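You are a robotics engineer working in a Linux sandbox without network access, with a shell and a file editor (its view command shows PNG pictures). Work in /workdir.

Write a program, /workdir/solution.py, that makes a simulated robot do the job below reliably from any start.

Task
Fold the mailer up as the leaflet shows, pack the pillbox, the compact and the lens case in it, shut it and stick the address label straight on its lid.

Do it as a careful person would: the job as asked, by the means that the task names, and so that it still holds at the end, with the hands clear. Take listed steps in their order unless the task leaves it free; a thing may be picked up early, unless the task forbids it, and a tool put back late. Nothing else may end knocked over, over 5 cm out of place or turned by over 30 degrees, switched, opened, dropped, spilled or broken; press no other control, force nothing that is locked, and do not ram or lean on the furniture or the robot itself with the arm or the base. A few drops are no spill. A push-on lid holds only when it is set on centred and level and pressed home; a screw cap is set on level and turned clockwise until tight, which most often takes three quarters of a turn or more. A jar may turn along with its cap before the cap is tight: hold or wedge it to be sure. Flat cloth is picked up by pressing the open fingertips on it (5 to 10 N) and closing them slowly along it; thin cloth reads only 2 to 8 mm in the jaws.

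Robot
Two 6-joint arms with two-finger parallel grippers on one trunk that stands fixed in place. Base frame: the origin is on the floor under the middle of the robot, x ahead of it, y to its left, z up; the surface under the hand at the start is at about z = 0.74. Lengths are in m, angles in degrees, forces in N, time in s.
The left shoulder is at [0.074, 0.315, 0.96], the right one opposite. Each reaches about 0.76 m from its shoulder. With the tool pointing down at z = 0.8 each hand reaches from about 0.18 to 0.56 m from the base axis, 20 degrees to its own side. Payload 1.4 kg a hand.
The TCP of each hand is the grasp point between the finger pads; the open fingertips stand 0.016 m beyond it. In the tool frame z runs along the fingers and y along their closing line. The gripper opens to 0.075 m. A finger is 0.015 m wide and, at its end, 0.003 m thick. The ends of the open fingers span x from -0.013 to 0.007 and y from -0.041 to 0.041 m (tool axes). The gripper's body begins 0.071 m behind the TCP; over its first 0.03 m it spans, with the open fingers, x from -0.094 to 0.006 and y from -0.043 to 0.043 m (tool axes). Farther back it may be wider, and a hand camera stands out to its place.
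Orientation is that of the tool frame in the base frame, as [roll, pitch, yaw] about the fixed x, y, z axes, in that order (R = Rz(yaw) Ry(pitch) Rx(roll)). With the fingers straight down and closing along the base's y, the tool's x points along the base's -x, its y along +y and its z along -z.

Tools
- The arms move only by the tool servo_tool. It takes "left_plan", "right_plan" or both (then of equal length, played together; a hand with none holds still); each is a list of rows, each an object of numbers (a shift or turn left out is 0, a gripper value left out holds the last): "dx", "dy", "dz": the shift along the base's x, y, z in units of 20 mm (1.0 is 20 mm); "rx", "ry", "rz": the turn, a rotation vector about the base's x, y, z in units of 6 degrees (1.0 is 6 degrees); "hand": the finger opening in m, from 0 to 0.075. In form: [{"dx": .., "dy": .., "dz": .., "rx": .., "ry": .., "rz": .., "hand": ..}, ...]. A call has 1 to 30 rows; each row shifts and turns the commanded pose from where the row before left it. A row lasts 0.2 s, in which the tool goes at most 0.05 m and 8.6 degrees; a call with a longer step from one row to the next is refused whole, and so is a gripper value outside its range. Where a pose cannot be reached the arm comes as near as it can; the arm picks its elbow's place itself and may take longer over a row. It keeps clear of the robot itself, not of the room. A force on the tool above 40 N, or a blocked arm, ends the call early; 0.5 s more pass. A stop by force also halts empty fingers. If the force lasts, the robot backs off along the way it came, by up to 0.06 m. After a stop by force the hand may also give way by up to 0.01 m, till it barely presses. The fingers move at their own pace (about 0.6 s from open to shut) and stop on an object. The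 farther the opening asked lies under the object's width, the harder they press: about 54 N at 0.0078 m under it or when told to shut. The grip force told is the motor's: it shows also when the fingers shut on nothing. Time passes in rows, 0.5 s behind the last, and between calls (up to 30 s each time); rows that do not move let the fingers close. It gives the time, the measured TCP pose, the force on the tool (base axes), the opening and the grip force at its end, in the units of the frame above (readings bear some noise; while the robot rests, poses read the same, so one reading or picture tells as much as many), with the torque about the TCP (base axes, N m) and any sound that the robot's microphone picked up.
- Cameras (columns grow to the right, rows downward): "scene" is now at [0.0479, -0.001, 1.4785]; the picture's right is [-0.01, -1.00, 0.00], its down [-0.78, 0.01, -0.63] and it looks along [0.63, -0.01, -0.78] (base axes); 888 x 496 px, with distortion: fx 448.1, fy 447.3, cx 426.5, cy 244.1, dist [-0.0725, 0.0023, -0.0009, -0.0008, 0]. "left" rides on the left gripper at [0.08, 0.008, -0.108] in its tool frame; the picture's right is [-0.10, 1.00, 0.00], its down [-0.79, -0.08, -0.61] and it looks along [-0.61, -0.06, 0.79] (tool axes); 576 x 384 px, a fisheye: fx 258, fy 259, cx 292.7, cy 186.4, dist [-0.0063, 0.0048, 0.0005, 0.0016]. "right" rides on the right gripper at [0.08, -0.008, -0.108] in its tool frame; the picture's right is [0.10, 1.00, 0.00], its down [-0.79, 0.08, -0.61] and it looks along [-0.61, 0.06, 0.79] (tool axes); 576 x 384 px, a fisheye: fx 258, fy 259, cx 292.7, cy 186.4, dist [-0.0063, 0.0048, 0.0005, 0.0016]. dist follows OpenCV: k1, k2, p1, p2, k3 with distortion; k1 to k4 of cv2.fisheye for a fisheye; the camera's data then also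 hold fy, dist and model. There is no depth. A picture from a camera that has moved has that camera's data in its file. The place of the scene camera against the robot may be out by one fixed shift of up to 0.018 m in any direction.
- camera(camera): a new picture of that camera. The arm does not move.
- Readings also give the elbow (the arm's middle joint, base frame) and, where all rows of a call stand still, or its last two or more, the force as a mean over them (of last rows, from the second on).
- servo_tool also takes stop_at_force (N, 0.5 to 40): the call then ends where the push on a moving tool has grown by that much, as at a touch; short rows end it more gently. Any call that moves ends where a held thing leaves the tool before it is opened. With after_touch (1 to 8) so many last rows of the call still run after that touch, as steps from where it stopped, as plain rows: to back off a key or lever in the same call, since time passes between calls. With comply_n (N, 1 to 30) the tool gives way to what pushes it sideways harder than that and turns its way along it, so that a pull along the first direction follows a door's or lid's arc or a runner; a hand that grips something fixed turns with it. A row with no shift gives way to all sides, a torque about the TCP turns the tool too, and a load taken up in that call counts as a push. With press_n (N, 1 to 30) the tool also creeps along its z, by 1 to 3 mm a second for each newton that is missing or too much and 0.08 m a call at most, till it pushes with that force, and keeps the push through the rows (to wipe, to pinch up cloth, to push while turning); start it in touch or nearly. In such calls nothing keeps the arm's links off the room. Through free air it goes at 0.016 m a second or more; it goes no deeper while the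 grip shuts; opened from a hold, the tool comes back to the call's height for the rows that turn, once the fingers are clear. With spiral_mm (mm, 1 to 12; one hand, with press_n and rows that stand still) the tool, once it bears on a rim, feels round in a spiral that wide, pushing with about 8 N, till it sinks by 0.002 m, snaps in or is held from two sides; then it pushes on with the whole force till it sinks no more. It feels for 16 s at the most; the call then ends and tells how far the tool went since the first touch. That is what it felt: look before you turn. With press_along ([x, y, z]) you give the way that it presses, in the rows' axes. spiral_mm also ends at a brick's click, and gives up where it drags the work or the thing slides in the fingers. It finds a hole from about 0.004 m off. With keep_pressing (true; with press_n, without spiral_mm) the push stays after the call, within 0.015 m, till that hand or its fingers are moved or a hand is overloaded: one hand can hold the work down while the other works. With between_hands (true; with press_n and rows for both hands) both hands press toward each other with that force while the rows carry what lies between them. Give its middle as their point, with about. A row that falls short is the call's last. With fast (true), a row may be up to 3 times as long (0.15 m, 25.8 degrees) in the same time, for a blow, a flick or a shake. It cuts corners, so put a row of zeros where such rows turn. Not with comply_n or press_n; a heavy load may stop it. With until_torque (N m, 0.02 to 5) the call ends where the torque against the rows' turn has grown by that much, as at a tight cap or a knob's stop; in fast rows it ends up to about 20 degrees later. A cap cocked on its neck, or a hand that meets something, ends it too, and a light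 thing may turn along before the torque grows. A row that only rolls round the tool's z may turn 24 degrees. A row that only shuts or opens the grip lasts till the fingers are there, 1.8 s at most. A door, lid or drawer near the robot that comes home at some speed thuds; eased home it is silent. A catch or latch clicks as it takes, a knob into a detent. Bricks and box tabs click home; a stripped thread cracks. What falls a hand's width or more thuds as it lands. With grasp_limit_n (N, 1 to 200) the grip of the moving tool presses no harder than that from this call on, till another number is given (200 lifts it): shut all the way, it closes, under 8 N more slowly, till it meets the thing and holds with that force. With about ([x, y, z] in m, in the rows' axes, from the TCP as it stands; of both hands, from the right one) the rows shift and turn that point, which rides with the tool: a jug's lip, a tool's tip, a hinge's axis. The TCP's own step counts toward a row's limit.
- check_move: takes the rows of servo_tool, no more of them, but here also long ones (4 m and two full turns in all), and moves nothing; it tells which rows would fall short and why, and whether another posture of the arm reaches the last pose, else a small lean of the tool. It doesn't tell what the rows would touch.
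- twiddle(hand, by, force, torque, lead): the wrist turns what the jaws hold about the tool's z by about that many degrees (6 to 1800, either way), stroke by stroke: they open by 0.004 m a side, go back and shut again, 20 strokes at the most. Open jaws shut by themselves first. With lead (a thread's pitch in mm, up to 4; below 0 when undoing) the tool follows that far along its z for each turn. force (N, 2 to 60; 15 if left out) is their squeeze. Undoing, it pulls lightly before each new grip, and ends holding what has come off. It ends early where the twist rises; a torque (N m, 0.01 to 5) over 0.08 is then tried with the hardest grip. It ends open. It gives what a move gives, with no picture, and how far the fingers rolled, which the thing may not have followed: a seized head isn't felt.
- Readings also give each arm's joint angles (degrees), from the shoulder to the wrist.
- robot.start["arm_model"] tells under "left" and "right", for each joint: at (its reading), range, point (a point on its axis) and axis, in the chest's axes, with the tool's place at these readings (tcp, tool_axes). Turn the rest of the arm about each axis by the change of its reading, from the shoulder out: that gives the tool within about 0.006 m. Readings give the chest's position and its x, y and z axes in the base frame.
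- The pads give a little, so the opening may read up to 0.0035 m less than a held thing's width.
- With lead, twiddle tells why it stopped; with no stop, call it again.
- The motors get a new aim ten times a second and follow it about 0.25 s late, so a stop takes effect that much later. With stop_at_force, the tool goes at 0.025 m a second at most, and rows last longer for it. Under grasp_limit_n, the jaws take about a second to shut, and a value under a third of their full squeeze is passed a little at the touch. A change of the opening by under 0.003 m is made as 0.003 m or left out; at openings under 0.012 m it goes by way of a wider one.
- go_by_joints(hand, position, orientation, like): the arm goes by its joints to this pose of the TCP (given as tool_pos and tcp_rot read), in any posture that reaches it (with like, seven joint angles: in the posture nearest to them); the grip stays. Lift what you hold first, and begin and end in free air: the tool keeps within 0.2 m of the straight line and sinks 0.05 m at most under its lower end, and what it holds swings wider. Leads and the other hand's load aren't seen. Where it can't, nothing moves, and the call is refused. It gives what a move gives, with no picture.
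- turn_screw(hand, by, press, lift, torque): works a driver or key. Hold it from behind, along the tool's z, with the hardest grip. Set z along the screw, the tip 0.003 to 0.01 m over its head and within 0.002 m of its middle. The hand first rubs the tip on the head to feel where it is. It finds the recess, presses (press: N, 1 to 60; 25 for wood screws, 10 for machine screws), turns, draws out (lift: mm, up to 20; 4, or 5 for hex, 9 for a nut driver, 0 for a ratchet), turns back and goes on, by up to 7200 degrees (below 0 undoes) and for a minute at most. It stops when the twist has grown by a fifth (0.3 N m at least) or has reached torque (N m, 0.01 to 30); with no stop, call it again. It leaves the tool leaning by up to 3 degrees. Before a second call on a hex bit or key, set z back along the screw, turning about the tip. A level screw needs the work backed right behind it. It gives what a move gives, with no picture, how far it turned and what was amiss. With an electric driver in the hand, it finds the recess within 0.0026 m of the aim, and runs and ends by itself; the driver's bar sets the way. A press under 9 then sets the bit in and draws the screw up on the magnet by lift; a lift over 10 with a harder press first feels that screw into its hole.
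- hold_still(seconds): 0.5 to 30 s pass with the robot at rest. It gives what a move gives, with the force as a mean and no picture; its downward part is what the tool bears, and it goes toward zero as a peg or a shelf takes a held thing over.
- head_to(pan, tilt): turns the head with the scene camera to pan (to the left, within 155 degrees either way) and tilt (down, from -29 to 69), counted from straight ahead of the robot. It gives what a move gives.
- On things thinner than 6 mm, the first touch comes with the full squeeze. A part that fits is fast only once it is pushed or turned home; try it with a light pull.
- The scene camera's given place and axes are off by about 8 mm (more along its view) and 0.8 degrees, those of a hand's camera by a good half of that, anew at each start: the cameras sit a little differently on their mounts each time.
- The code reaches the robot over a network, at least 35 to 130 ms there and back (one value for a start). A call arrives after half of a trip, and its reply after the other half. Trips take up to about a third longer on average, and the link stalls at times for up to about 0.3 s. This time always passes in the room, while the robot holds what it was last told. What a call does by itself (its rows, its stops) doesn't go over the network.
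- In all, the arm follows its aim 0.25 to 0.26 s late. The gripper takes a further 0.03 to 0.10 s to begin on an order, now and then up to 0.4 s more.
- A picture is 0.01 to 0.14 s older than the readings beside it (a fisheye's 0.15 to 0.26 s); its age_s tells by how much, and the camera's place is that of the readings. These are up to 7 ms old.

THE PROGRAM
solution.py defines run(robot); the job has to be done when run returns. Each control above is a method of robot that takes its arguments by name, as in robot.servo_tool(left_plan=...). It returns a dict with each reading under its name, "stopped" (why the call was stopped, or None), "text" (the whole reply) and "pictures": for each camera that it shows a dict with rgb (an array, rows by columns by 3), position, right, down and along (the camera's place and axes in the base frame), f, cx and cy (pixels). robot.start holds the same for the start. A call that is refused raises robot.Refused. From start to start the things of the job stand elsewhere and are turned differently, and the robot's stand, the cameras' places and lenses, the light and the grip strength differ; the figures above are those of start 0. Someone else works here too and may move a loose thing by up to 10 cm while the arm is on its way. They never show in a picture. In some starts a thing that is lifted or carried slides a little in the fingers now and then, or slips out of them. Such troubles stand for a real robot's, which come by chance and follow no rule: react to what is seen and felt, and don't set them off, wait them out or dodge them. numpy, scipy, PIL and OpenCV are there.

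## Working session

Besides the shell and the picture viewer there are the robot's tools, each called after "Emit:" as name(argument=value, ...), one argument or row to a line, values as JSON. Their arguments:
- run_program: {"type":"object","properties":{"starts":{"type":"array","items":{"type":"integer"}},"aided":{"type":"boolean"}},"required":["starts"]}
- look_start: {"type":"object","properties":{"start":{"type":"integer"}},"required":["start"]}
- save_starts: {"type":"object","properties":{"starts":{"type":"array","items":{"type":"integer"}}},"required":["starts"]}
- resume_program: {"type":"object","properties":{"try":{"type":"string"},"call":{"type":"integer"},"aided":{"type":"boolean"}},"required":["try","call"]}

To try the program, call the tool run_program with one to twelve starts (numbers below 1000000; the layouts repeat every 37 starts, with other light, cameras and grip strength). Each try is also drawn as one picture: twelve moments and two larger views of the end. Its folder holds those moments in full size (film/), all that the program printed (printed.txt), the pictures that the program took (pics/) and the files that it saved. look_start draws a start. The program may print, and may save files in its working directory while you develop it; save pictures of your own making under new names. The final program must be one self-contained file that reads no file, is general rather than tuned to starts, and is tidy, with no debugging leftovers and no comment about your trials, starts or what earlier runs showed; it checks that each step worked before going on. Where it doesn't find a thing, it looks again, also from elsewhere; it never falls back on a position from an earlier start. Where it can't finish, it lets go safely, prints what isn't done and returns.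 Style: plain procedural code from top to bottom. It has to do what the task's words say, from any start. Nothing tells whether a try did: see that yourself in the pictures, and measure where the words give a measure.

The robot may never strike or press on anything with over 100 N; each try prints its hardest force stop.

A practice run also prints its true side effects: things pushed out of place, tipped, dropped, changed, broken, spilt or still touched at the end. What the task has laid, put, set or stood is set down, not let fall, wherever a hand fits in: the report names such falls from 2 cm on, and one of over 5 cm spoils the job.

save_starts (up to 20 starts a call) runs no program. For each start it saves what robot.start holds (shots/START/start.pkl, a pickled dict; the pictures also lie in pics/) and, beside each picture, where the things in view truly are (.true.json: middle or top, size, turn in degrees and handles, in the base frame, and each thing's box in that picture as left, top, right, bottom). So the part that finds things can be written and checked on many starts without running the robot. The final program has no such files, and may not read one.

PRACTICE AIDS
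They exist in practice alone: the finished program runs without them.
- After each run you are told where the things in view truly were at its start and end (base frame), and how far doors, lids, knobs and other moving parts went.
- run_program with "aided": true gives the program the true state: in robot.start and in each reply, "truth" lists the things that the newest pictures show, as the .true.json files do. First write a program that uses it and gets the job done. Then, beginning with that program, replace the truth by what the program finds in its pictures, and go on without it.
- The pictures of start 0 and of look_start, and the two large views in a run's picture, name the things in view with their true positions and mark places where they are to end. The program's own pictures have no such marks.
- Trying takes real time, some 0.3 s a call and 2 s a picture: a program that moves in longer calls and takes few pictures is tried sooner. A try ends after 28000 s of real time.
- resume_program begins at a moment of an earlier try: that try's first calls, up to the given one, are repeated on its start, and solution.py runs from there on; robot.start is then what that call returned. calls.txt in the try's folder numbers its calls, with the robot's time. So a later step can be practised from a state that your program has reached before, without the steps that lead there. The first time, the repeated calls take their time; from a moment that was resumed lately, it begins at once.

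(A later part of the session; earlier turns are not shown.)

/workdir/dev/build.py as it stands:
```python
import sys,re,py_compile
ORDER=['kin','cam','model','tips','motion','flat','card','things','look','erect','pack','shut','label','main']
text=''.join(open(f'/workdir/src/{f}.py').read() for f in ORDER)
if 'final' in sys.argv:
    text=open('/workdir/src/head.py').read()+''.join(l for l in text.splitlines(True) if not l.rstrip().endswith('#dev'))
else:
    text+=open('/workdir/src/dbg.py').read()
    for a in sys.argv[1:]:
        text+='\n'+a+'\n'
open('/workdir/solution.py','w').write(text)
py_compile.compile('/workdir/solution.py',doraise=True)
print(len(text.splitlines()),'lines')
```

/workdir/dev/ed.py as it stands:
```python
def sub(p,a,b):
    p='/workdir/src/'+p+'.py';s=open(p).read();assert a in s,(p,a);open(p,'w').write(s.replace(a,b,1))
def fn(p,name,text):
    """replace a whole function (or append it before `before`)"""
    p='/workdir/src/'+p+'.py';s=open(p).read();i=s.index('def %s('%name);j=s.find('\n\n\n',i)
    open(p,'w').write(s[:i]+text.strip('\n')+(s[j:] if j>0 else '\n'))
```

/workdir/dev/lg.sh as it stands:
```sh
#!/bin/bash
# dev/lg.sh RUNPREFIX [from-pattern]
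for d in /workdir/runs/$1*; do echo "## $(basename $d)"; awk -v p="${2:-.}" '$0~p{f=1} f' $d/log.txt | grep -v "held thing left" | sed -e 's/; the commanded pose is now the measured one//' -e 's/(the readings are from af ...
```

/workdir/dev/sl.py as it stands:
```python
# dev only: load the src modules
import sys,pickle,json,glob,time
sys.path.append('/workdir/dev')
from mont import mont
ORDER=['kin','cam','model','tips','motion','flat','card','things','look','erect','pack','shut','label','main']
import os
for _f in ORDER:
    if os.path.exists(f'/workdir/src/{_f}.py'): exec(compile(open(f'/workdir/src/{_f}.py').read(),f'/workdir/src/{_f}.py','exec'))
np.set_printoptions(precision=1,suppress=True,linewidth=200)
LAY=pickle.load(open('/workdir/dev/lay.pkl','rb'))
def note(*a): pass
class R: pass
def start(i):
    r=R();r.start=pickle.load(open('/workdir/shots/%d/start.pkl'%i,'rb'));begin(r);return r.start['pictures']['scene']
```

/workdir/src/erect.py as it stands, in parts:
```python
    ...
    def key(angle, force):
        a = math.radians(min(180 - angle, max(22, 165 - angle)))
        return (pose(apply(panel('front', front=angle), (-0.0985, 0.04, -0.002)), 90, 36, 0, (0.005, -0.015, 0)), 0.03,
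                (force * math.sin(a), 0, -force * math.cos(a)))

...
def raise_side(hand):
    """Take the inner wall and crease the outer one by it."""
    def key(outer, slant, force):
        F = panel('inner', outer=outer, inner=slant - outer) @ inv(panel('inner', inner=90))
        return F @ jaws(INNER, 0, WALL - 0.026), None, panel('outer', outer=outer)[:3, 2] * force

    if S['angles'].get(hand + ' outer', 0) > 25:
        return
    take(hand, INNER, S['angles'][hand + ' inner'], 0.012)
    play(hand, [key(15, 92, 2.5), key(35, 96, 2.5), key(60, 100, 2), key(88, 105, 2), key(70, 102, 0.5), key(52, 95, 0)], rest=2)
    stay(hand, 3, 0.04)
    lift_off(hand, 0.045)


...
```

Emit:
run_program(
  starts=[0],
)

```text
start 0: the program ran to its end; ended at 41 s after 343 calls; force stops 0; side effects: none; picture: runs/079_start0/film.png
truly, at the start (base frame, m): mailer middle [0.463, 0.016, 0.741], turned -89.0 degrees; pillbox middle [0.403, 0.433, 0.759], turned 62.0 degrees; mailer inside top [0.467, 0.016, 0.743], turned -89.0 degrees; compact middle [0.474, 0.395, 0.758], turned 62.0 degrees; lens case middle [0.544, 0.357, 0.758], turned 62.0 degrees; address label middle [0.436, -0.342, 0.815], turned -82.0 degrees; label feeder middle [0.474, -0.336, 0.777], turned -82.0 degrees; mailer right inner wall middle [0.466, -0.173, 0.741], turned to 0.0 degrees (shut 90.0, open 0.0); mailer right wall top middle [0.465, -0.139, 0.741], turned to 0.0 degrees (shut 90.0, open 0.0); mailer right front ear middle [0.378, -0.095, 0.741], turned to -0.0 degrees (shut 90.0, open 0.0); lost property board middle [0.478, 0.392, 0.745], turned 62.0 degrees; mailer right outer wall middle [0.465, -0.104, 0.741], turned to -0.0 degrees (shut 90.0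, open 0.0)
truly, at the end (base frame, m): mailer middle [0.463, 0.016, 0.741], turned -89.0 degrees; pillbox middle [0.403, 0.433, 0.759], turned 62.0 degrees; mailer inside top [0.467, 0.016, 0.743], turned -89.0 degrees; compact middle [0.474, 0.395, 0.758], turned 62.0 degrees; lens case middle [0.544, 0.357, 0.758], turned 62.0 degrees; address label middle [0.436, -0.342, 0.815], turned -82.0 degrees; label feeder middle [0.474, -0.336, 0.777], turned -82.0 degrees; lost property board middle [0.478, 0.392, 0.745], turned 62.0 degrees; mailer left inner wall middle [0.461, 0.205, 0.741], turned to 0.0 degrees (shut 90.0, open 0.0); mailer left wall top middle [0.461, 0.171, 0.741], turned to 0.0 degrees (shut 90.0, open 0.0); mailer left front ear middle [0.375, 0.124, 0.741], turned to -0.0 degrees (shut 90.0, open 0.0); mailer right inner wall middle [0.466, -0.173, 0.741], turned to 0.0 degrees (shut 90.0, open 0.0); mailer left outer wall middle [0.462, 0.136, 0.741], turned to -0.0 degrees (shut 90.0, open 0.0); mailer right wall top middle [0.465, -0.139, 0.741], turned to 0.0 degrees (shut 90.0, open 0.0); mailer right front ear middle [0.378, -0.095, 0.741], turned to -0.0 degrees (shut 90.0, open 0.0)
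truly, parts that move: mailer right inner wall turns from 90 (shut) to 0 (open) degrees: 0 at the start, 0 to 0 on the way, 0 at the end; mailer right wall top turns from 90 (shut) to 0 (open) degrees: 0 at the start, 0 to 0 on the way, 0 at the end; mailer right front ear turns from 90 (shut) to 0 (open) degrees: -0 at the start, -0 to -0 on the way, -0 at the end; mailer right outer wall turns from 90 (shut) to 0 (open) degrees: -0 at the start, -0 to -0 on the way, -0 at the end; mailer left inner wall turns from 90 (shut) to 0 (open) degrees: 0 at the start, 0 to 0 on the way, 0 at the end; mailer left wall top turns from 90 (shut) to 0 (open) degrees: 0 at the start, 0 to 0 on the way, 0 at the end; mailer left front ear turns from 90 (shut) to 0 (open) degrees: -0 at the start, -0 to -0 on the way, -0 at the end; mailer left outer wall turns from 90 (shut) to 0 (open) degrees: -0 at the start, -0 to -0 on the way, -0 at the end
```

```bash
cd /workdir && dev/lg.sh 079 . 520
```

```text
## 079_start0
1/2 every row is in reach
1/2 left hand would fall short: row 2 (row 2: the arm would meet the other arm; short by 0.009 m and 0.0 degrees; another posture of the arm reaches the last pose)
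1/2 -0.07 h35 ['r105 0', 'r97 0.06', 'side 0.045', 'tw 0.045']
1/2 -0.07 h42 ['r105 0.02', 'r97 0.06', 'side 0.03', 'tw 0.03']
1/2 -0.07 h55 ['r105 0.045', 'r97 0.06', 'side 0.03', 'tw 0.03']
1/2 -0.07 ear ['r105 0', 'r97 0.045', 'side 0.045', 'tw 0.045']
1/2 0 h35 ['r105 0.01', 'r97 0.06', 'side 0.03', 'tw 0.03']
1/2 0 h42 ['r105 0.02', 'r97 0.045', 'side 0.03', 'tw 0.03']
1/2 0 h55 ['r105 0.045', 'r97 0.06', 'side 0.06', 'tw 0.03']
1/2 0 ear ['r105 0.01', 'r97 0.06', 'side 0.06', 'tw 0.03']
1/2 0.07 h35 ['r105 0.01', 'r97 0.03', 'side 0.03', 'tw 0.03']
1/2 0.07 h42 ['r105 0.02', 'r97 0.045', 'side 0.045', 'tw 0.045']
1/2 0.07 h55 ['r105 0.045', 'r97 0.06', 'side 0.06', 'tw 0.06']
1/2 0.07 ear ['r105 0.01', 'r97 0.03', 'side 0.03', 'tw 0.03']
```

```bash
cd /workdir && python3 - <<'E'
exec(open('/workdir/dev/ed.py').read())
sub('erect',"key(35, 96, 2.5), key(60, 100, 2), key(88, 105, 2), key(70, 102, 0.5)","key(35, 94, 2.5), key(60, 96, 2), key(87, 98, 2), key(70, 97, 0.5)")
E
python3 dev/dry.py 1 5 6 11 2>&1 | cut -c1-300; python3 dev/build.py
```

```text
1 yaw 55 [[7, 7]] [(['0.32', '-2.02'],), ('-0.070', 'left'), (array([350., -70.]),), ((45, -10, 0),)] {} 586 s
5 yaw 24 [[7, 7]] [(['0.27', '-0.36'],), ('-0.050', 'left'), (array([365., -40.]),), ((45, -10, -10),)] {} 583 s
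6 yaw -6 [[7, 7]] [(['0.02', '0.56'],), ('0.070', 'right'), (array([350.,  70.]),), ((45, -10, 0),)] {} 581 s
11 yaw -16 [[7, 7]] [(['-1.58', '0.55'],), ('0.000', 'right'), (array([365.,   0.]),), ((45, -10, 0),)] {} 594 s
2023 lines
```

Emit:
run_program(
  starts=[38,42,43,48],
  aided=true,
)

```text
start 38: the program ran to its end; ended at 1034 s after 568 calls; force stops 2, the hardest at 40 N; side effects: none; picture: runs/080_start38/film.png
truly, at the start (base frame, m): mailer middle [0.467, -0.1, 0.741], turned -35.0 degrees; pillbox middle [0.566, 0.264, 0.759], turned -82.0 degrees; mailer inside top [0.47, -0.097, 0.743], turned -35.0 degrees; compact middle [0.486, 0.253, 0.758], turned -82.0 degrees; lens case middle [0.407, 0.241, 0.758], turned -82.0 degrees; address label middle [0.466, -0.494, 0.815], turned -92.0 degrees; mailer left inner wall middle [0.312, 0.007, 0.741], turned to 0.0 degrees (shut 90.0, open 0.0); mailer left wall top middle [0.34, -0.012, 0.741], turned to 0.0 degrees (shut 90.0, open 0.0); mailer left back ear middle [0.426, 0.033, 0.741], turned to 0.0 degrees (shut 90.0, open 0.0); mailer left outer wall middle [0.369, -0.032, 0.741], turned to -0.0 degrees (shut 90.0, open 0.0); mailer left lid wing middle [0.484, 0.101, 0.741], turned to 0.0 degrees (shut 90.0, open 0.0); mailer left front ear middle [0.328, -0.109, 0.741], turned to -0.0 degrees (shut 90.0, open 0.0); lost property board middle [0.481, 0.252, 0.745], turned -82.0 degrees; mailer back wall middle [0.517, -0.028, 0.741], turned to -0.0 degrees (shut 90.0, open 0.0); mailer lid middle [0.566, 0.043, 0.741], turned to -0.0 degrees (shut 90.0, open 0.0); label feeder middle [0.504, -0.495, 0.777], turned -92.0 degrees
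truly, at the end (base frame, m): mailer middle [0.411, -0.067, 0.741], turned -90.0 degrees; pillbox middle [0.444, -0.07, 0.752], turned -94.0 degrees; mailer inside top [0.415, -0.067, 0.743], turned -90.0 degrees; compact middle [0.486, 0.253, 0.758], turned -82.0 degrees; lens case middle [0.407, 0.241, 0.758], turned -82.0 degrees; address label middle [0.466, -0.494, 0.815], turned -92.0 degrees; mailer right lid wing middle [0.469, -0.167, 0.86], turned to -1.3 degrees (shut 90.0, open 0.0); label feeder middle [0.504, -0.495, 0.777], turned -92.0 degrees; mailer right wall top middle [0.411, -0.152, 0.805], turned to 86.9 degrees (shut 90.0, open 0.0); mailer right outer wall middle [0.411, -0.156, 0.773], turned to 89.6 degrees (shut 90.0, open 0.0); mailer right inner wall middle [0.411, -0.148, 0.774], turned to 92.4 degrees (shut 90.0, open 0.0); mailer tuck flap middle [0.469, -0.067, 0.942], turned to 0.2 degrees (shut 90.0, open 0.0); lost property board middle [0.482, 0.252, 0.745], turned -82.0 degrees; mailer lid middle [0.468, -0.067, 0.859], turned to -1.2 degrees (shut 90.0, open 0.0); mailer front wall middle [0.354, -0.067, 0.773], turned to 89.0 degrees (shut 90.0, open 0.0)
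truly, parts that move: mailer left inner wall turns from 90 (shut) to 0 (open) degrees: 0 at the start, 0 to 135 on the way, 92.1 at the end; mailer left wall top turns from 90 (shut) to 0 (open) degrees: 0 at the start, -0.1 to 88.2 on the way, 87.2 at the end; mailer left back ear turns from 90 (shut) to 0 (open) degrees: 0 at the start, -0.1 to 160.5 on the way, 89.5 at the end; mailer left outer wall turns from 90 (shut) to 0 (open) degrees: -0 at the start, -1.5 to 90.6 on the way, 89.5 at the end; mailer left lid wing turns from 90 (shut) to 0 (open) degrees: 0 at the start, -1.5 to 0.4 on the way, -1.4 at the end; mailer left front ear turns from 90 (shut) to 0 (open) degrees: -0 at the start, -76.6 to -0 on the way, -67.7 at the end; mailer back wall turns from 90 (shut) to 0 (open) degrees: -0 at the start, -0.1 to 136.7 on the way, 90.3 at the end; mailer lid turns from 90 (shut) to 0 (open) degrees: -0 at the start, -1.5 to 0.4 on the way, -1.2 at the end
Stopped at packing the pillbox: the pillbox was moved.
Not done: packing the pillbox, packing the compact, packing the lens case, folding the left wing in, folding the right wing in, shutting the lid, sticking the label on.

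start 42: the program ran to its end; ended at 988 s after 558 calls; force stops 2, the hardest at 40 N; side effects: none; picture: runs/080_start42/film.png
truly, at the start (base frame, m): mailer middle [0.413, -0.009, 0.741], turned -66.0 degrees; pillbox middle [0.539, 0.242, 0.759], turned -146.0 degrees; mailer inside top [0.417, -0.008, 0.743], turned -66.0 degrees; compact middle [0.494, 0.308, 0.758], turned -146.0 degrees; lens case middle [0.45, 0.375, 0.758], turned -146.0 degrees; address label middle [0.376, -0.458, 0.815], turned -82.0 degrees; label feeder middle [0.414, -0.452, 0.777], turned -82.0 degrees; lost property board middle [0.492, 0.312, 0.745], turned -146.0 degrees; mailer right inner wall middle [0.489, -0.183, 0.741], turned to 0.0 degrees (shut 90.0, open 0.0); mailer right front ear middle [0.378, -0.145, 0.741], turned to -0.0 degrees (shut 90.0, open 0.0); mailer right wall top middle [0.475, -0.151, 0.741], turned to 0.0 degrees (shut 90.0, open 0.0); mailer left inner wall middle [0.338, 0.164, 0.741], turned to 0.0 degrees (shut 90.0, open 0.0); mailer right outer wall middle [0.461, -0.119, 0.741], turned to -0.0 degrees (shut 90.0, open 0.0); mailer left wall top middle [0.351, 0.133, 0.741], turned to 0.0 degrees (shut 90.0, open 0.0)
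truly, at the end (base frame, m): mailer middle [0.432, -0.035, 0.741], turned -89.0 degrees; pillbox middle [0.465, -0.034, 0.752], turned 87.0 degrees; mailer inside top [0.436, -0.035, 0.743], turned -89.0 degrees; compact middle [0.494, 0.308, 0.758], turned -146.0 degrees; lens case middle [0.45, 0.375, 0.758], turned -146.0 degrees; address label middle [0.376, -0.458, 0.815], turned -82.0 degrees; label feeder middle [0.414, -0.452, 0.777], turned -82.0 degrees; mailer right lid wing middle [0.491, -0.134, 0.86], turned to 1.7 degrees (shut 90.0, open 0.0); lost property board middle [0.491, 0.313, 0.745], turned -146.0 degrees; mailer right wall top middle [0.434, -0.12, 0.805], turned to 88.1 degrees (shut 90.0, open 0.0); mailer right front ear middle [0.402, -0.121, 0.772], turned to 89.7 degrees (shut 90.0, open 0.0); mailer right outer wall middle [0.434, -0.123, 0.773], turned to 89.6 degrees (shut 90.0, open 0.0); mailer right inner wall middle [0.434, -0.116, 0.774], turned to 91.2 degrees (shut 90.0, open 0.0); mailer tuck flap middle [0.49, -0.033, 0.942], turned to 0.1 degrees (shut 90.0, open 0.0); mailer left lid wing middle [0.487, 0.067, 0.86], turned to -1.2 degrees (shut 90.0, open 0.0); mailer lid middle [0.489, -0.033, 0.859], turned to -1.1 degrees (shut 90.0, open 0.0)
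truly, parts that move: mailer right inner wall turns from 90 (shut) to 0 (open) degrees: 0 at the start, -0.2 to 135.8 on the way, 91.2 at the end; mailer right front ear turns from 90 (shut) to 0 (open) degrees: -0 at the start, -74.7 to 168.5 on the way, 89.7 at the end; mailer right wall top turns from 90 (shut) to 0 (open) degrees: 0 at the start, -0.3 to 90.5 on the way, 88.1 at the end; mailer left inner wall turns from 90 (shut) to 0 (open) degrees: 0 at the start, -0.2 to 138.7 on the way, 93.3 at the end; mailer right outer wall turns from 90 (shut) to 0 (open) degrees: -0 at the start, -2.5 to 90.5 on the way, 89.6 at the end; mailer left wall top turns from 90 (shut) to 0 (open) degrees: 0 at the start, 0 to 87 on the way, 86 at the end; mailer left outer wall turns from 90 (shut) to 0 (open) degrees: -0 at the start, -2.5 to 90.5 on the way, 89.6 at the end; mailer left front ear turns from 90 (shut) to 0 (open) degrees: -0 at the start, -74.7 to 172 on the way, 89.5 at the end
Stopped at packing the pillbox: the pillbox was moved.
Not done: packing the pillbox, packing the compact, packing the lens case, folding the left wing in, folding the right wing in, shutting the lid, sticking the label on.

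start 43: the program ran to its end; ended at 846 s after 468 calls; force stops 1, the hardest at 40 N; side effects: none; picture: runs/080_start43/film.png
truly, at the start (base frame, m): mailer middle [0.439, 0.063, 0.741], turned -96.0 degrees; pillbox middle [0.456, 0.541, 0.759], turned -14.0 degrees; mailer inside top [0.443, 0.063, 0.743], turned -96.0 degrees; compact middle [0.438, 0.464, 0.758], turned -14.0 degrees; lens case middle [0.419, 0.386, 0.758], turned -14.0 degrees; address label middle [0.539, -0.284, 0.815], turned -123.0 degrees; mailer right front ear middle [0.341, -0.037, 0.741], turned to -0.0 degrees (shut 90.0, open 0.0); mailer front wall middle [0.352, 0.072, 0.741], turned to -0.0 degrees (shut 90.0, open 0.0); mailer right outer wall middle [0.426, -0.056, 0.741], turned to -0.0 degrees (shut 90.0, open 0.0); mailer right wall top middle [0.423, -0.091, 0.741], turned to 0.0 degrees (shut 90.0, open 0.0); mailer right inner wall middle [0.419, -0.125, 0.741], turned to 0.0 degrees (shut 90.0, open 0.0); mailer left front ear middle [0.365, 0.182, 0.741], turned to -0.0 degrees (shut 90.0, open 0.0); mailer right back ear middle [0.514, -0.056, 0.741], turned to 0.0 degrees (shut 90.0, open 0.0); mailer back wall middle [0.527, 0.054, 0.741], turned to -0.0 degrees (shut 90.0, open 0.0); mailer left outer wall middle [0.452, 0.182, 0.741], turned to -0.0 degrees (shut 90.0, open 0.0); mailer left wall top middle [0.456, 0.217, 0.741], turned to 0.0 degrees (shut 90.0, open 0.0)
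truly, at the end (base frame, m): mailer middle [0.427, 0.069, 0.741], turned -91.0 degrees; pillbox middle [0.456, 0.541, 0.759], turned -14.0 degrees; mailer inside top [0.431, 0.069, 0.743], turned -91.0 degrees; compact middle [0.438, 0.464, 0.758], turned -14.0 degrees; lens case middle [0.419, 0.386, 0.758], turned -14.0 degrees; address label middle [0.539, -0.284, 0.815], turned -123.0 degrees; lost property board middle [0.436, 0.459, 0.745], turned -14.0 degrees; mailer left lid wing middle [0.488, 0.168, 0.86], turned to -0.3 degrees (shut 90.0, open 0.0); mailer left wall top middle [0.429, 0.154, 0.805], turned to 87.5 degrees (shut 90.0, open 0.0); mailer left outer wall middle [0.429, 0.157, 0.773], turned to 89.6 degrees (shut 90.0, open 0.0); mailer left inner wall middle [0.429, 0.15, 0.774], turned to 91.9 degrees (shut 90.0, open 0.0); label feeder middle [0.571, -0.305, 0.777], turned -123.0 degrees; mailer tuck flap middle [0.487, 0.068, 0.942], turned to 0.2 degrees (shut 90.0, open 0.0); mailer lid middle [0.486, 0.068, 0.859], turned to -0.3 degrees (shut 90.0, open 0.0); mailer front wall middle [0.37, 0.07, 0.773], turned to 89.3 degrees (shut 90.0, open 0.0)
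truly, parts that move: mailer right front ear turns from 90 (shut) to 0 (open) degrees: -0 at the start, -75.7 to 165.4 on the way, 89.5 at the end; mailer front wall turns from 90 (shut) to 0 (open) degrees: -0 at the start, -39.2 to 160.3 on the way, 89.3 at the end; mailer right outer wall turns from 90 (shut) to 0 (open) degrees: -0 at the start, -1.5 to 90.4 on the way, 89.6 at the end; mailer right wall top turns from 90 (shut) to 0 (open) degrees: 0 at the start, -0.1 to 83.5 on the way, 82 at the end; mailer right inner wall turns from 90 (shut) to 0 (open) degrees: 0 at the start, -0.1 to 127.9 on the way, 97.2 at the end; mailer left front ear turns from 90 (shut) to 0 (open) degrees: -0 at the start, -75.7 to 169.5 on the way, 89.5 at the end; mailer right back ear turns from 90 (shut) to 0 (open) degrees: 0 at the start, 0 to 158.2 on the way, 89.5 at the end; mailer back wall turns from 90 (shut) to 0 (open) degrees: -0 at the start, -0.3 to 136.9 on the way, 89.1 at the end
Stopped at packing the pillbox: the pillbox was moved.
Not done: packing the pillbox, packing the compact, packing the lens case, folding the left wing in, folding the right wing in, shutting the lid, sticking the label on.

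start 48: the program ran to its end; ended at 1064 s after 581 calls; force stops 0; side effects: none; picture: runs/080_start48/film.png
truly, at the start (base frame, m): mailer middle [0.475, -0.061, 0.741], turned -106.0 degrees; pillbox middle [0.504, 0.367, 0.759], turned 117.0 degrees; mailer inside top [0.479, -0.062, 0.743], turned -106.0 degrees; compact middle [0.575, 0.403, 0.758], turned 117.0 degrees; lens case middle [0.646, 0.44, 0.758], turned 117.0 degrees; address label middle [0.546, -0.36, 0.815], turned -78.0 degrees; mailer right inner wall middle [0.425, -0.243, 0.741], turned to 0.0 degrees (shut 90.0, open 0.0); mailer right wall top middle [0.434, -0.21, 0.741], turned to 0.0 degrees (shut 90.0, open 0.0); label feeder middle [0.583, -0.352, 0.777], turned -78.0 degrees; mailer right front ear middle [0.362, -0.143, 0.741], turned to -0.0 degrees (shut 90.0, open 0.0); mailer right outer wall middle [0.443, -0.176, 0.741], turned to -0.0 degrees (shut 90.0, open 0.0); lost property board middle [0.579, 0.405, 0.745], turned 117.0 degrees; mailer right back ear middle [0.529, -0.19, 0.741], turned to 0.0 degrees (shut 90.0, open 0.0); mailer right lid wing middle [0.617, -0.204, 0.741], turned to 0.0 degrees (shut 90.0, open 0.0)
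truly, at the end (base frame, m): mailer middle [0.425, -0.009, 0.741], turned -90.0 degrees; pillbox middle [0.455, -0.005, 0.752], turned 89.0 degrees; mailer inside top [0.429, -0.009, 0.743], turned -90.0 degrees; compact middle [0.575, 0.403, 0.758], turned 117.0 degrees; lens case middle [0.646, 0.44, 0.758], turned 117.0 degrees; address label middle [0.546, -0.36, 0.815], turned -78.0 degrees; mailer right lid wing middle [0.483, -0.11, 0.86], turned to 0.2 degrees (shut 90.0, open 0.0); mailer left lid wing middle [0.485, 0.091, 0.86], turned to 0.4 degrees (shut 90.0, open 0.0); label feeder middle [0.583, -0.352, 0.777], turned -78.0 degrees; lost property board middle [0.579, 0.405, 0.745], turned 117.0 degrees; mailer right wall top middle [0.424, -0.094, 0.805], turned to 86.1 degrees (shut 90.0, open 0.0); mailer left wall top middle [0.426, 0.076, 0.805], turned to 86.9 degrees (shut 90.0, open 0.0); mailer right outer wall middle [0.424, -0.098, 0.773], turned to 89.6 degrees (shut 90.0, open 0.0); mailer left outer wall middle [0.426, 0.079, 0.773], turned to 89.6 degrees (shut 90.0, open 0.0); mailer right inner wall middle [0.424, -0.091, 0.774], turned to 93.3 degrees (shut 90.0, open 0.0); mailer left inner wall middle [0.426, 0.072, 0.774], turned to 92.4 degrees (shut 90.0, open 0.0)
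truly, parts that move: mailer right inner wall turns from 90 (shut) to 0 (open) degrees: 0 at the start, -0.1 to 129.8 on the way, 93.3 at the end; mailer right wall top turns from 90 (shut) to 0 (open) degrees: 0 at the start, -0.4 to 89.9 on the way, 86.1 at the end; mailer right front ear turns from 90 (shut) to 0 (open) degrees: -0 at the start, -75.3 to 170.8 on the way, 89.6 at the end; mailer right outer wall turns from 90 (shut) to 0 (open) degrees: -0 at the start, -2.2 to 90.5 on the way, 89.6 at the end; mailer right back ear turns from 90 (shut) to 0 (open) degrees: 0 at the start, -0.1 to 159.6 on the way, 89.7 at the end; mailer right lid wing turns from 90 (shut) to 0 (open) degrees: 0 at the start, 0 to 0.2 on the way, 0.2 at the end; mailer left front ear turns from 90 (shut) to 0 (open) degrees: -0 at the start, -75.3 to 169.6 on the way, 89.5 at the end; mailer front wall turns from 90 (shut) to 0 (open) degrees: 0 at the start, -41.7 to 160.2 on the way, 89.4 at the end
Stopped at packing the pillbox: the pillbox was moved.
Not done: packing the pillbox, packing the compact, packing the lens case, folding the left wing in, folding the right wing in, shutting the lid, sticking the label on.
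```

```bash
cd /workdir; for s in 38 42 43 48; do dev/lg.sh 080_start$s . 130 | grep -E "##|=====|TROUBLE|SAID|>>|narrow|put back|hover|packed|spot pill|gripped" | awk '/packing the pillbox/{p++} {print}' | cut -c1-135 | grep -v "===== \(finding\|lifting\|raising\)" ; done | head -190
```

```text
## 080_start38
62/114 SAID stopped in row 2 (left hand): the force on the tool passed its limit at 40 N 
103/201 SAID stopped in row 2 (left hand): the force on the tool passed its limit at 40 N 
271/539 ===== folding the left ears in 06:16:39
271/539 put back [12.7 14.8] 3.2500000000000013
306/614 ===== folding the right ears in 06:18:16
333/672 ===== locking the right side wall 06:19:36
353/712 >> 40 astride right at [ 49.4 -84.3  38.5] rot [-0.1 -2.5 -0.2] Fz 12.1 g 0.0156 6.3 [90.4, 38.7, 127.5]
354/713 narrow 0.0104 0.012 12.8
358/718 narrow 0.0100 0.0103 6.1
361/722 >> 41 press 14 right at [ 51.2 -87.9  20.7] rot [-1.5 -2.2  0.2] Fz 19.1 g 0.0106 6.5 [90.4, 60.1, 119.3]
363/725 >> 42 press 20 right at [ 49.9 -89.1  19.1] rot [-1.7 -1.6  0.3] Fz 25.5 g 0.0106 6.9 [90.4, 61.1, 118.5]
367/730 >> 43 press 24 right at [ 44.9 -91.2  12.9] rot [-1.8 -0.6  0. ] Fz 29.7 g 0.0101 5.5 [90.4, 63.2, 116.5]
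371/735 >> 44 press 27 right at [ 46.3 -90.8  13.5] rot [-2.3 -0.5  0.6] Fz 29.3 g 0.0103 6.5 [90.4, 66.1, 113.7]
376/743 narrow 0.0104 0.0101 2.5
378/746 SAID heard: click, click
379/746 >> 45 press 14 right at [ 43.6 -87.   16.8] rot [-0.9 -0.5 -0.2] Fz 21.5 g 0.0101 1.1 [90.4, 83.0, 97.4]
383/752 >> 46 press 24 right at [ 37.7 -85.5   9.6] rot [-0.3  0.8  0.2] Fz 27.2 g 0.0226 2.1 [90.4, 89.1, 91.1]
385/756 >> 47 press 27 right at [ 37.6 -85.8   9.1] rot [-0.3  0.9  0.3] Fz 30.5 g 0.0226 2.1 [90.4, 88.7, 91.1]
389/762 >> 48 left right at [ 20.8 -82.6 104.1] rot [0.3 0.7 0.8] Fz -5.5 g 0.0451 0.1 [89.6, 88.2, 91.1]
395/772 ===== locking the left side wall 06:23:14
421/818 >> 51 astride left at [45.6 82.8 42.6] rot [ 0.2 -2.1  0.4] Fz 10.5 g 0.0158 9.1 [90.5, 28.4, 133.6]
422/820 narrow 0.0104 0.013 16.6
424/823 narrow 0.0100 0.0115 12.7
426/825 narrow 0.0096 0.0108 10.6
431/831 >> 52 press 14 left at [46.5 83.6 30.1] rot [ 1.  -2.8  0.7] Fz 24.5 g 0.0084 51.1 [90.5, 56.5, 122.9]
433/834 >> 53 press 20 left at [44.5 85.2 24.9] rot [ 1.3 -2.5  0.7] Fz 27.9 g 0.0084 51.2 [90.5, 57.2, 122.3]
435/838 >> 54 press 24 left at [43.8 83.9 24.9] rot [ 1.3 -2.6  0.5] Fz 32.1 g 0.0084 50.5 [90.5, 56.8, 122.6]
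437/841 >> 55 press 27 left at [43.4 85.6 23.4] rot [ 1.8 -2.8  0.9] Fz 33.9 g 0.0086 51.6 [90.5, 57.9, 121.6]
442/849 narrow 0.0104 0.011 2.6
445/853 >> 56 press 14 left at [45.  82.1 19.2] rot [-0.5 -1.3  0.3] Fz 18.8 g 0.0106 0.5 [90.0, 69.3, 109.5]
449/858 >> 57 press 20 left at [45.4 83.4 18.7] rot [ 1.  -1.8 -0.2] Fz 25.9 g 0.0113 4.0 [90.3, 68.8, 110.0]
451/861 >> 58 press 24 left at [41.1 82.8 13.1] rot [ 0.  -1.   0.2] Fz 29.3 g 0.0108 2.3 [89.9, 69.7, 109.2]
453/864 >> 59 press 27 left at [42.  85.  12.9] rot [ 1.2 -0.8 -0.1] Fz 28.6 g 0.011 3.1 [90.2, 69.0, 109.9]
456/870 narrow 0.0104 0.0098 1.7
458/874 SAID heard: click, click
459/874 >> 60 press 14 left at [42.4 82.4 17. ] rot [ 0.  -0.6  0.3] Fz 20.1 g 0.0096 1.0 [90.0, 81.5, 98.9]
463/879 >> 61 press 24 left at [39.2 77.9 11.1] rot [-1.3 -0.2 -0.3] Fz 28.1 g 0.0218 0.9 [90.2, 88.2, 92.1]
465/884 >> 62 press 27 left at [38.  78.5  9.6] rot [-1.4  0.2 -0.1] Fz 29.5 g 0.0218 0.9 [90.2, 88.2, 92.1]
469/890 >> 63 left left at [ 22.4  83.4 103.2] rot [-0.4 -0.5  0.2] Fz -4.5 g 0.0446 0.0 [89.5, 87.2, 92.1]
475/900 ===== packing the pillbox 06:27:57
477/901 put back [17.9 -3.3] 1.1
491/925 spot pillbox 1.12 [575. 265. 768.] -80 err [-3.5  3.3] 2
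495/933 hover pillbox 0.64 [-3.  5.  0.] -0.5
502/943 gripped pillbox 0.0317 26 True
518/971 spot pillbox 0.60 [550. 215. 768.] 10 err [ 93.5 287.3] -76
522/978 hover pillbox 0.17 [19. 38.  0.] -93.0
522/978 TROUBLE the pillbox was moved
537/994 spot pillbox 0.60 [550. 215. 768.] 10 err [ 93.5 287.3] -76
539/999 hover pillbox 0.25 [26. 38.  0.] -93.0
539/999 TROUBLE the pillbox was moved
554/1015 spot pillbox 0.60 [550. 215. 768.] 9 err [ 93.5 287.3] -77
556/1020 hover pillbox 0.22 [24. 38.  0.] -91.5
556/1020 TROUBLE the pillbox was moved
## 080_start42
63/112 SAID stopped in row 14 (left hand): the force on the tool passed its limit at 40 N 
230/442 ===== folding the left ears in 06:15:41
255/494 TROUBLE an ear does not stay in
284/549 ===== folding the right ears in 06:18:06
311/608 ===== locking the right side wall 06:19:29
336/653 >> 38 astride right at [ 52.4 -81.6  42.1] rot [ 0.  -3.4  0.2] Fz 10.7 g 0.0157 7.5 [90.4, 33.5, 130.0]
337/655 narrow 0.0104 0.0123 14.6
339/659 narrow 0.0100 0.0112 9.1
342/663 >> 39 press 14 right at [ 53.5 -82.1  21.7] rot [-0.8 -3.3  0.2] Fz 18.2 g 0.0107 5.6 [90.4, 58.3, 120.3]
346/668 >> 40 press 20 right at [ 50.9 -80.3  18.8] rot [-0.4 -2.2  1.1] Fz 25.2 g 0.0088 51.7 [90.4, 59.3, 120.3]
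348/671 >> 41 press 24 right at [ 42.6 -79.6  11.3] rot [-0.5 -1.1  1.5] Fz 26.5 g 0.0085 52.7 [90.4, 59.1, 120.4]
350/674 >> 42 press 27 right at [ 45.7 -79.6  12.7] rot [-0.2 -1.3  1.3] Fz 31.0 g 0.0086 51.9 [90.4, 60.2, 119.4]
353/680 narrow 0.0104 0.011 2.3
356/684 >> 43 press 14 right at [ 41.  -79.1  17.2] rot [-0.2 -0.6  0.5] Fz 25.8 g 0.011 2.7 [90.4, 68.7, 109.9]
358/686 >> 44 press 20 right at [ 39.  -80.   12.6] rot [-1.4  0.1  1.4] Fz 28.7 g 0.0114 4.9 [90.4, 68.7, 109.9]
362/692 >> 45 press 24 right at [ 35.6 -77.8   9.3] rot [0.1 0.4 0.9] Fz 35.0 g 0.0109 1.9 [90.3, 69.4, 109.2]
363/694 SAID stopped in row 8 (right hand): the force on the tool passed its limit at 40 N 
365/695 >> 46 press 27 right at [ 43.7 -79.4  20.5] rot [ 0.  -0.2  0. ] Fz 5.0 g 0.011 3.6 [90.4, 68.6, 109.9]
370/704 narrow 0.0104 0.0109 0.0
372/708 SAID heard: click, click
373/708 >> 47 press 14 right at [ 39.4 -79.1  14.8] rot [-0.2 -0.5  0.9] Fz 25.1 g 0.0102 1.7 [90.4, 90.5, 89.9]
377/714 >> 48 press 24 right at [ 32.7 -73.7   7.4] rot [1.7 0.9 1.3] Fz 28.7 g 0.0222 1.0 [90.4, 89.5, 89.9]
379/718 >> 49 press 27 right at [ 31.  -73.7   6. ] rot [2.  1.1 1.3] Fz 32.1 g 0.0222 1.5 [90.4, 89.5, 89.9]
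383/724 >> 50 left right at [ 22.2 -81.8 104.3] rot [ 0.6 -0.3  0. ] Fz -5.9 g 0.045 0.0 [89.6, 89.5, 89.9]
389/734 ===== locking the left side wall 06:24:16
389/734 put back [17.2 -8.6] 2.7000000000000006
427/800 >> 54 astride left at [47.7 79.9 44. ] rot [-0.2 -2.9  0.2] Fz 13.9 g 0.017 13.8 [90.5, 21.3, 136.5]
428/802 narrow 0.0104 0.0134 22.0
430/806 narrow 0.0100 0.0115 9.9
432/809 narrow 0.0096 0.011 12.1
435/812 >> 55 press 14 left at [49.3 82.  22.7] rot [ 0.9 -3.5  0.5] Fz 19.6 g 0.0102 8.2 [90.4, 59.2, 120.2]
437/815 >> 56 press 20 left at [48.3 83.  21.2] rot [ 1.  -3.   0.3] Fz 25.9 g 0.0102 7.5 [90.4, 60.6, 119.0]
441/821 >> 57 press 24 left at [45.6 85.3 16.1] rot [ 1.6 -2.2 -0.4] Fz 29.7 g 0.0086 52.1 [90.4, 60.5, 119.2]
443/824 >> 58 press 27 left at [44.9 85.3 15.4] rot [ 2.  -2.  -0.3] Fz 30.0 g 0.009 52.2 [90.4, 61.2, 118.4]
446/829 narrow 0.0104 0.011 3.7
448/833 SAID heard: click, click
451/836 >> 59 press 14 left at [44.4 80.  17.7] rot [-0.5 -1.3  0.6] Fz 21.8 g 0.0107 0.8 [90.4, 83.1, 97.3]
455/841 >> 60 press 24 left at [39.9 78.7 10.9] rot [-1.4 -0.4 -0. ] Fz 30.2 g 0.0227 1.8 [90.4, 87.0, 93.3]
457/846 >> 61 press 27 left at [39.9 78.4 10.7] rot [-1.7 -0.1 -0.1] Fz 31.4 g 0.0227 1.2 [90.4, 86.8, 93.3]
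461/851 >> 62 left left at [ 25.8  85.9 110. ] rot [-0.4 -1.3  0.8] Fz -4.4 g 0.0454 0.2 [89.6, 86.0, 93.3]
467/862 ===== packing the pillbox 06:28:37
470/863 spot pillbox 1.13 [547. 230. 768.] 30 err [ 5.4 -3.9] -4
474/870 hover pillbox 0.44 [ 1. -5.  0.] -9.0
480/878 gripped pillbox 0.0317 26 True
484/887 TROUBLE the pillbox has slipped from the fingers
499/904 spot pillbox 1.17 [554. 222. 768.] 15 err [ 6.4 -3.9] -0
502/910 hover pillbox 0.36 [0. 2. 0.] -0.5
502/910 TROUBLE the pillbox was moved
517/926 spot pillbox 1.17 [554. 222. 768.] 15 err [ 6.4 -3.9] -0
519/931 hover pillbox 0.43 [2. 0. 0.] -0.5
526/940 gripped pillbox 0.0317 26 True
542/968 spot pillbox 0.61 [493. 218. 768.] -58 err [ 25.4 260.1] 35
546/974 hover pillbox 0.43 [38. 10.  0.] 89.0
546/974 TROUBLE the pillbox was moved
## 080_start43
159/305 SAID stopped in row 16 (right hand): the force on the tool passed its limit at 40 N 
239/468 ===== folding the left ears in 06:16:04
266/527 ===== folding the right ears in 06:17:22
293/584 ===== locking the right side wall 06:18:43
316/628 >> 35 astride right at [ 46.3 -82.6  43.4] rot [-0.3 -2.2 -0.3] Fz 9.4 g 0.0151 5.4 [90.4, 39.2, 126.5]
317/630 narrow 0.0104 0.0111 10.2
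325/639 >> 36 press 14 right at [ 47.2 -81.7  21.5] rot [-1.1 -2.6 -0.1] Fz 17.4 g 0.0105 2.3 [90.0, 67.5, 111.7]
327/642 >> 37 press 20 right at [ 45.3 -80.8  19. ] rot [-1.1 -1.9  0.3] Fz 23.5 g 0.0106 1.8 [90.2, 72.8, 106.7]
329/645 >> 38 press 24 right at [ 42.6 -80.2  15.4] rot [ 0.4 -1.5 -0.1] Fz 26.7 g 0.0105 1.6 [90.0, 72.5, 107.0]
331/648 >> 39 press 27 right at [ 40.3 -82.1  11.3] rot [-1.9 -0.2  0.8] Fz 28.1 g 0.0106 2.3 [90.4, 77.5, 102.1]
336/656 narrow 0.0104 0.0105 0.8
339/660 >> 40 press 14 right at [ 38.8 -83.9  17.7] rot [-1.3  0.5  1. ] Fz 21.6 g 0.0111 2.9 [90.4, 68.7, 110.1]
340/663 SAID heard: click, click
341/663 >> 41 press 20 right at [ 38.8 -84.3  16.3] rot [-2.2 -0.2  1.2] Fz 25.6 g 0.0111 3.2 [90.4, 80.2, 99.8]
347/672 >> 42 press 24 right at [ 37.5 -82.4  11.7] rot [0.3 0.4 0.6] Fz 28.2 g 0.0227 1.8 [90.4, 81.5, 97.7]
349/676 >> 43 press 27 right at [ 36.4 -81.9   9.5] rot [0.6 1.  0.7] Fz 29.1 g 0.0227 1.5 [90.4, 83.5, 95.8]
353/682 >> 44 left right at [ 25.4 -85.8 113.9] rot [-0.1 -0.9 -0.5] Fz -4.9 g 0.0454 0.1 [89.6, 83.5, 95.8]
359/692 ===== locking the left side wall 06:22:42
388/742 >> 47 astride left at [46.7 82.5 34.6] rot [ 0.1 -2.  -0.3] Fz 8.9 g 0.0148 4.1 [90.4, 42.2, 127.0]
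392/749 narrow 0.0104 0.0113 6.6
396/755 SAID heard: click, click
397/755 >> 48 press 14 left at [48.9 84.  19.4] rot [ 1.3 -2.5  0.2] Fz 20.3 g 0.0104 1.8 [89.9, 80.3, 99.9]
401/761 >> 49 press 24 left at [43.2 80.7 11.5] rot [-0.8 -0.2 -0.3] Fz 28.4 g 0.0227 2.0 [90.4, 88.4, 91.9]
403/765 >> 50 press 27 left at [41.4 81.8 10. ] rot [-0.6  0.1 -0.2] Fz 29.6 g 0.0227 2.0 [90.4, 88.0, 91.8]
407/771 >> 51 left left at [ 21.   82.4 105.1] rot [-0.4  0.3 -0.4] Fz -5.3 g 0.0454 0.0 [89.6, 87.5, 91.9]
413/782 ===== packing the pillbox 06:25:39
416/782 spot pillbox 0.98 [467. 541. 768.] -15 err [6.  3.5] -1
419/788 hover pillbox 0.50 [ 18. -24.   0.] 78.0
419/788 TROUBLE the pillbox was moved
434/804 spot pillbox 0.98 [467. 541. 768.] -15 err [6.  3.5] -1
437/809 hover pillbox 0.49 [ 19. -24.   0.] 78.0
437/809 TROUBLE the pillbox was moved
452/825 spot pillbox 0.98 [468. 541. 768.] -14 err [7.  3.5] 0
456/832 hover pillbox 0.51 [ 19. -25.   0.] 77.5
456/832 TROUBLE the pillbox was moved
## 080_start48
84/159 TROUBLE a flap was missed
231/460 ===== folding the left ears in 06:15:41
256/516 ===== folding the right ears in 06:17:01
281/573 ===== locking the right side wall 06:18:22
306/622 >> 36 astride right at [ 47.4 -81.8  33. ] rot [ 0.5 -2.1 -0.6] Fz 6.3 g 0.0154 1.9 [90.4, 42.5, 125.8]
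309/626 narrow 0.0104 0.0112 5.2
314/632 >> 37 press 14 right at [ 46.9 -82.   20.5] rot [-0.3 -2.4 -0.6] Fz 23.4 g 0.0109 3.0 [90.3, 69.2, 109.3]
316/635 >> 38 press 20 right at [ 45.  -83.3  17.6] rot [-0.8 -1.4 -0.2] Fz 27.0 g 0.0088 58.9 [90.4, 68.6, 111.4]
318/638 >> 39 press 24 right at [ 41.3 -83.3  13.8] rot [-0.8 -1.   0.2] Fz 30.4 g 0.0084 58.4 [90.1, 67.5, 112.5]
320/642 >> 40 press 27 right at [ 43.  -84.3  13.6] rot [-1.  -0.8  0.4] Fz 32.4 g 0.0084 58.7 [90.4, 68.2, 111.8]
323/648 narrow 0.0104 0.0105 0.7
326/652 >> 41 press 14 right at [ 40.2 -80.8  18.1] rot [-0.  -0.1  0.4] Fz 27.1 g 0.0112 3.7 [90.5, 68.7, 109.6]
328/655 >> 42 press 20 right at [ 39.  -82.9  14. ] rot [-1.   0.   0.8] Fz 28.9 g 0.0115 5.5 [90.5, 68.7, 109.7]
330/658 >> 43 press 24 right at [ 36.9 -81.4  13.2] rot [-0.  -0.1  0.6] Fz 33.0 g 0.0109 2.3 [90.4, 69.3, 109.1]
332/661 >> 44 press 27 right at [ 38.1 -83.3  12.8] rot [-1.   0.1  0.7] Fz 34.7 g 0.0115 6.3 [90.5, 68.7, 109.6]
335/667 narrow 0.0104 0.0098 1.7
337/671 SAID heard: click, click
338/671 >> 45 press 14 right at [ 39.4 -80.9  15.9] rot [-0.1 -0.3  0.3] Fz 24.6 g 0.0098 3.5 [90.4, 89.9, 90.5]
342/677 >> 46 press 24 right at [ 35.4 -76.3  10.4] rot [1.3 1.  0.9] Fz 32.2 g 0.022 2.5 [90.5, 88.9, 90.5]
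344/681 >> 47 press 27 right at [ 33.8 -78.    8.9] rot [1.3 1.1 0.9] Fz 34.9 g 0.022 2.1 [90.5, 88.9, 90.5]
348/687 >> 48 left right at [ 20.3 -82.7 103.9] rot [0.4 0.2 0.1] Fz -5.8 g 0.0444 0.0 [89.5, 88.8, 90.5]
354/697 ===== locking the left side wall 06:23:05
354/697 put back [-12.1   8.9] -7.6
388/762 >> 52 astride left at [45.6 82.6 40.3] rot [-0.1 -1.9  0.6] Fz 13.3 g 0.0161 10.8 [90.5, 27.7, 133.7]
389/763 narrow 0.0104 0.0119 12.8
391/768 narrow 0.0100 0.0112 11.1
396/774 >> 53 press 14 left at [48.3 83.3 20.4] rot [ 0.9 -2.5  0.9] Fz 20.2 g 0.0088 58.6 [90.4, 60.4, 119.3]
398/777 >> 54 press 20 left at [47.2 82.9 18.6] rot [ 0.5 -2.2  0.7] Fz 25.6 g 0.0088 58.7 [90.4, 60.5, 119.1]
400/780 >> 55 press 24 left at [44.1 82.4 13.6] rot [ 0.8 -1.4 -0.1] Fz 27.8 g 0.0084 59.1 [90.4, 60.0, 119.6]
402/783 >> 56 press 27 left at [44.1 83.8 12.7] rot [ 0.8 -1.3  0.2] Fz 30.9 g 0.0084 58.8 [90.4, 60.7, 118.9]
405/789 narrow 0.0104 0.0109 3.2
410/796 >> 57 press 14 left at [42.3 81.6 16.6] rot [-0.4 -0.2  0.1] Fz 22.5 g 0.0105 2.1 [90.4, 68.9, 109.9]
412/799 >> 58 press 20 left at [41.6 82.3 15.4] rot [ 0.4 -0.4 -0.3] Fz 27.5 g 0.0109 5.3 [90.4, 68.6, 110.2]
414/802 >> 59 press 24 left at [38.7 81.9 11. ] rot [-0.1  0.1 -0.4] Fz 28.0 g 0.0105 2.1 [90.0, 69.6, 109.2]
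416/805 >> 60 press 27 left at [38.7 83.3 10. ] rot [ 0.6  0.4 -0.5] Fz 33.2 g 0.0109 4.3 [90.4, 68.7, 110.1]
419/812 narrow 0.0104 0.0105 1.1
422/816 >> 61 press 14 left at [41.5 81.8 16.4] rot [-0.3 -0.1 -0.1] Fz 24.5 g 0.0109 3.2 [90.4, 68.7, 109.8]
424/818 >> 62 press 20 left at [40.8 82.4 14.3] rot [ 0.7 -0.1 -0.4] Fz 28.5 g 0.0112 5.2 [90.4, 68.7, 110.0]
426/822 >> 63 press 24 left at [38.5 80.3 11.2] rot [-0.1  0.  -0.6] Fz 30.3 g 0.0109 1.8 [90.4, 69.1, 109.5]
428/825 >> 64 press 27 left at [38.1 83.2 10.2] rot [ 0.9  0.5 -0.7] Fz 32.8 g 0.0112 5.4 [90.4, 68.7, 109.9]
433/834 >> 65 press 24 left at [37.2 76.4  9.4] rot [-1.6  1.  -1. ] Fz 29.7 g 0.022 1.2 [89.5, 80.5, 87.4]
435/839 >> 66 press 27 left at [35.5 76.9  7.9] rot [-1.6  1.2 -1. ] Fz 35.1 g 0.022 1.9 [89.4, 82.1, 85.1]
439/845 >> 67 left left at [ 23.6  82.7 106.7] rot [-0.7 -0.6 -0.1] Fz -5.0 g 0.0448 0.1 [None, 45.1, 72.3]
444/853 TROUBLE the left side wall has not locked
```

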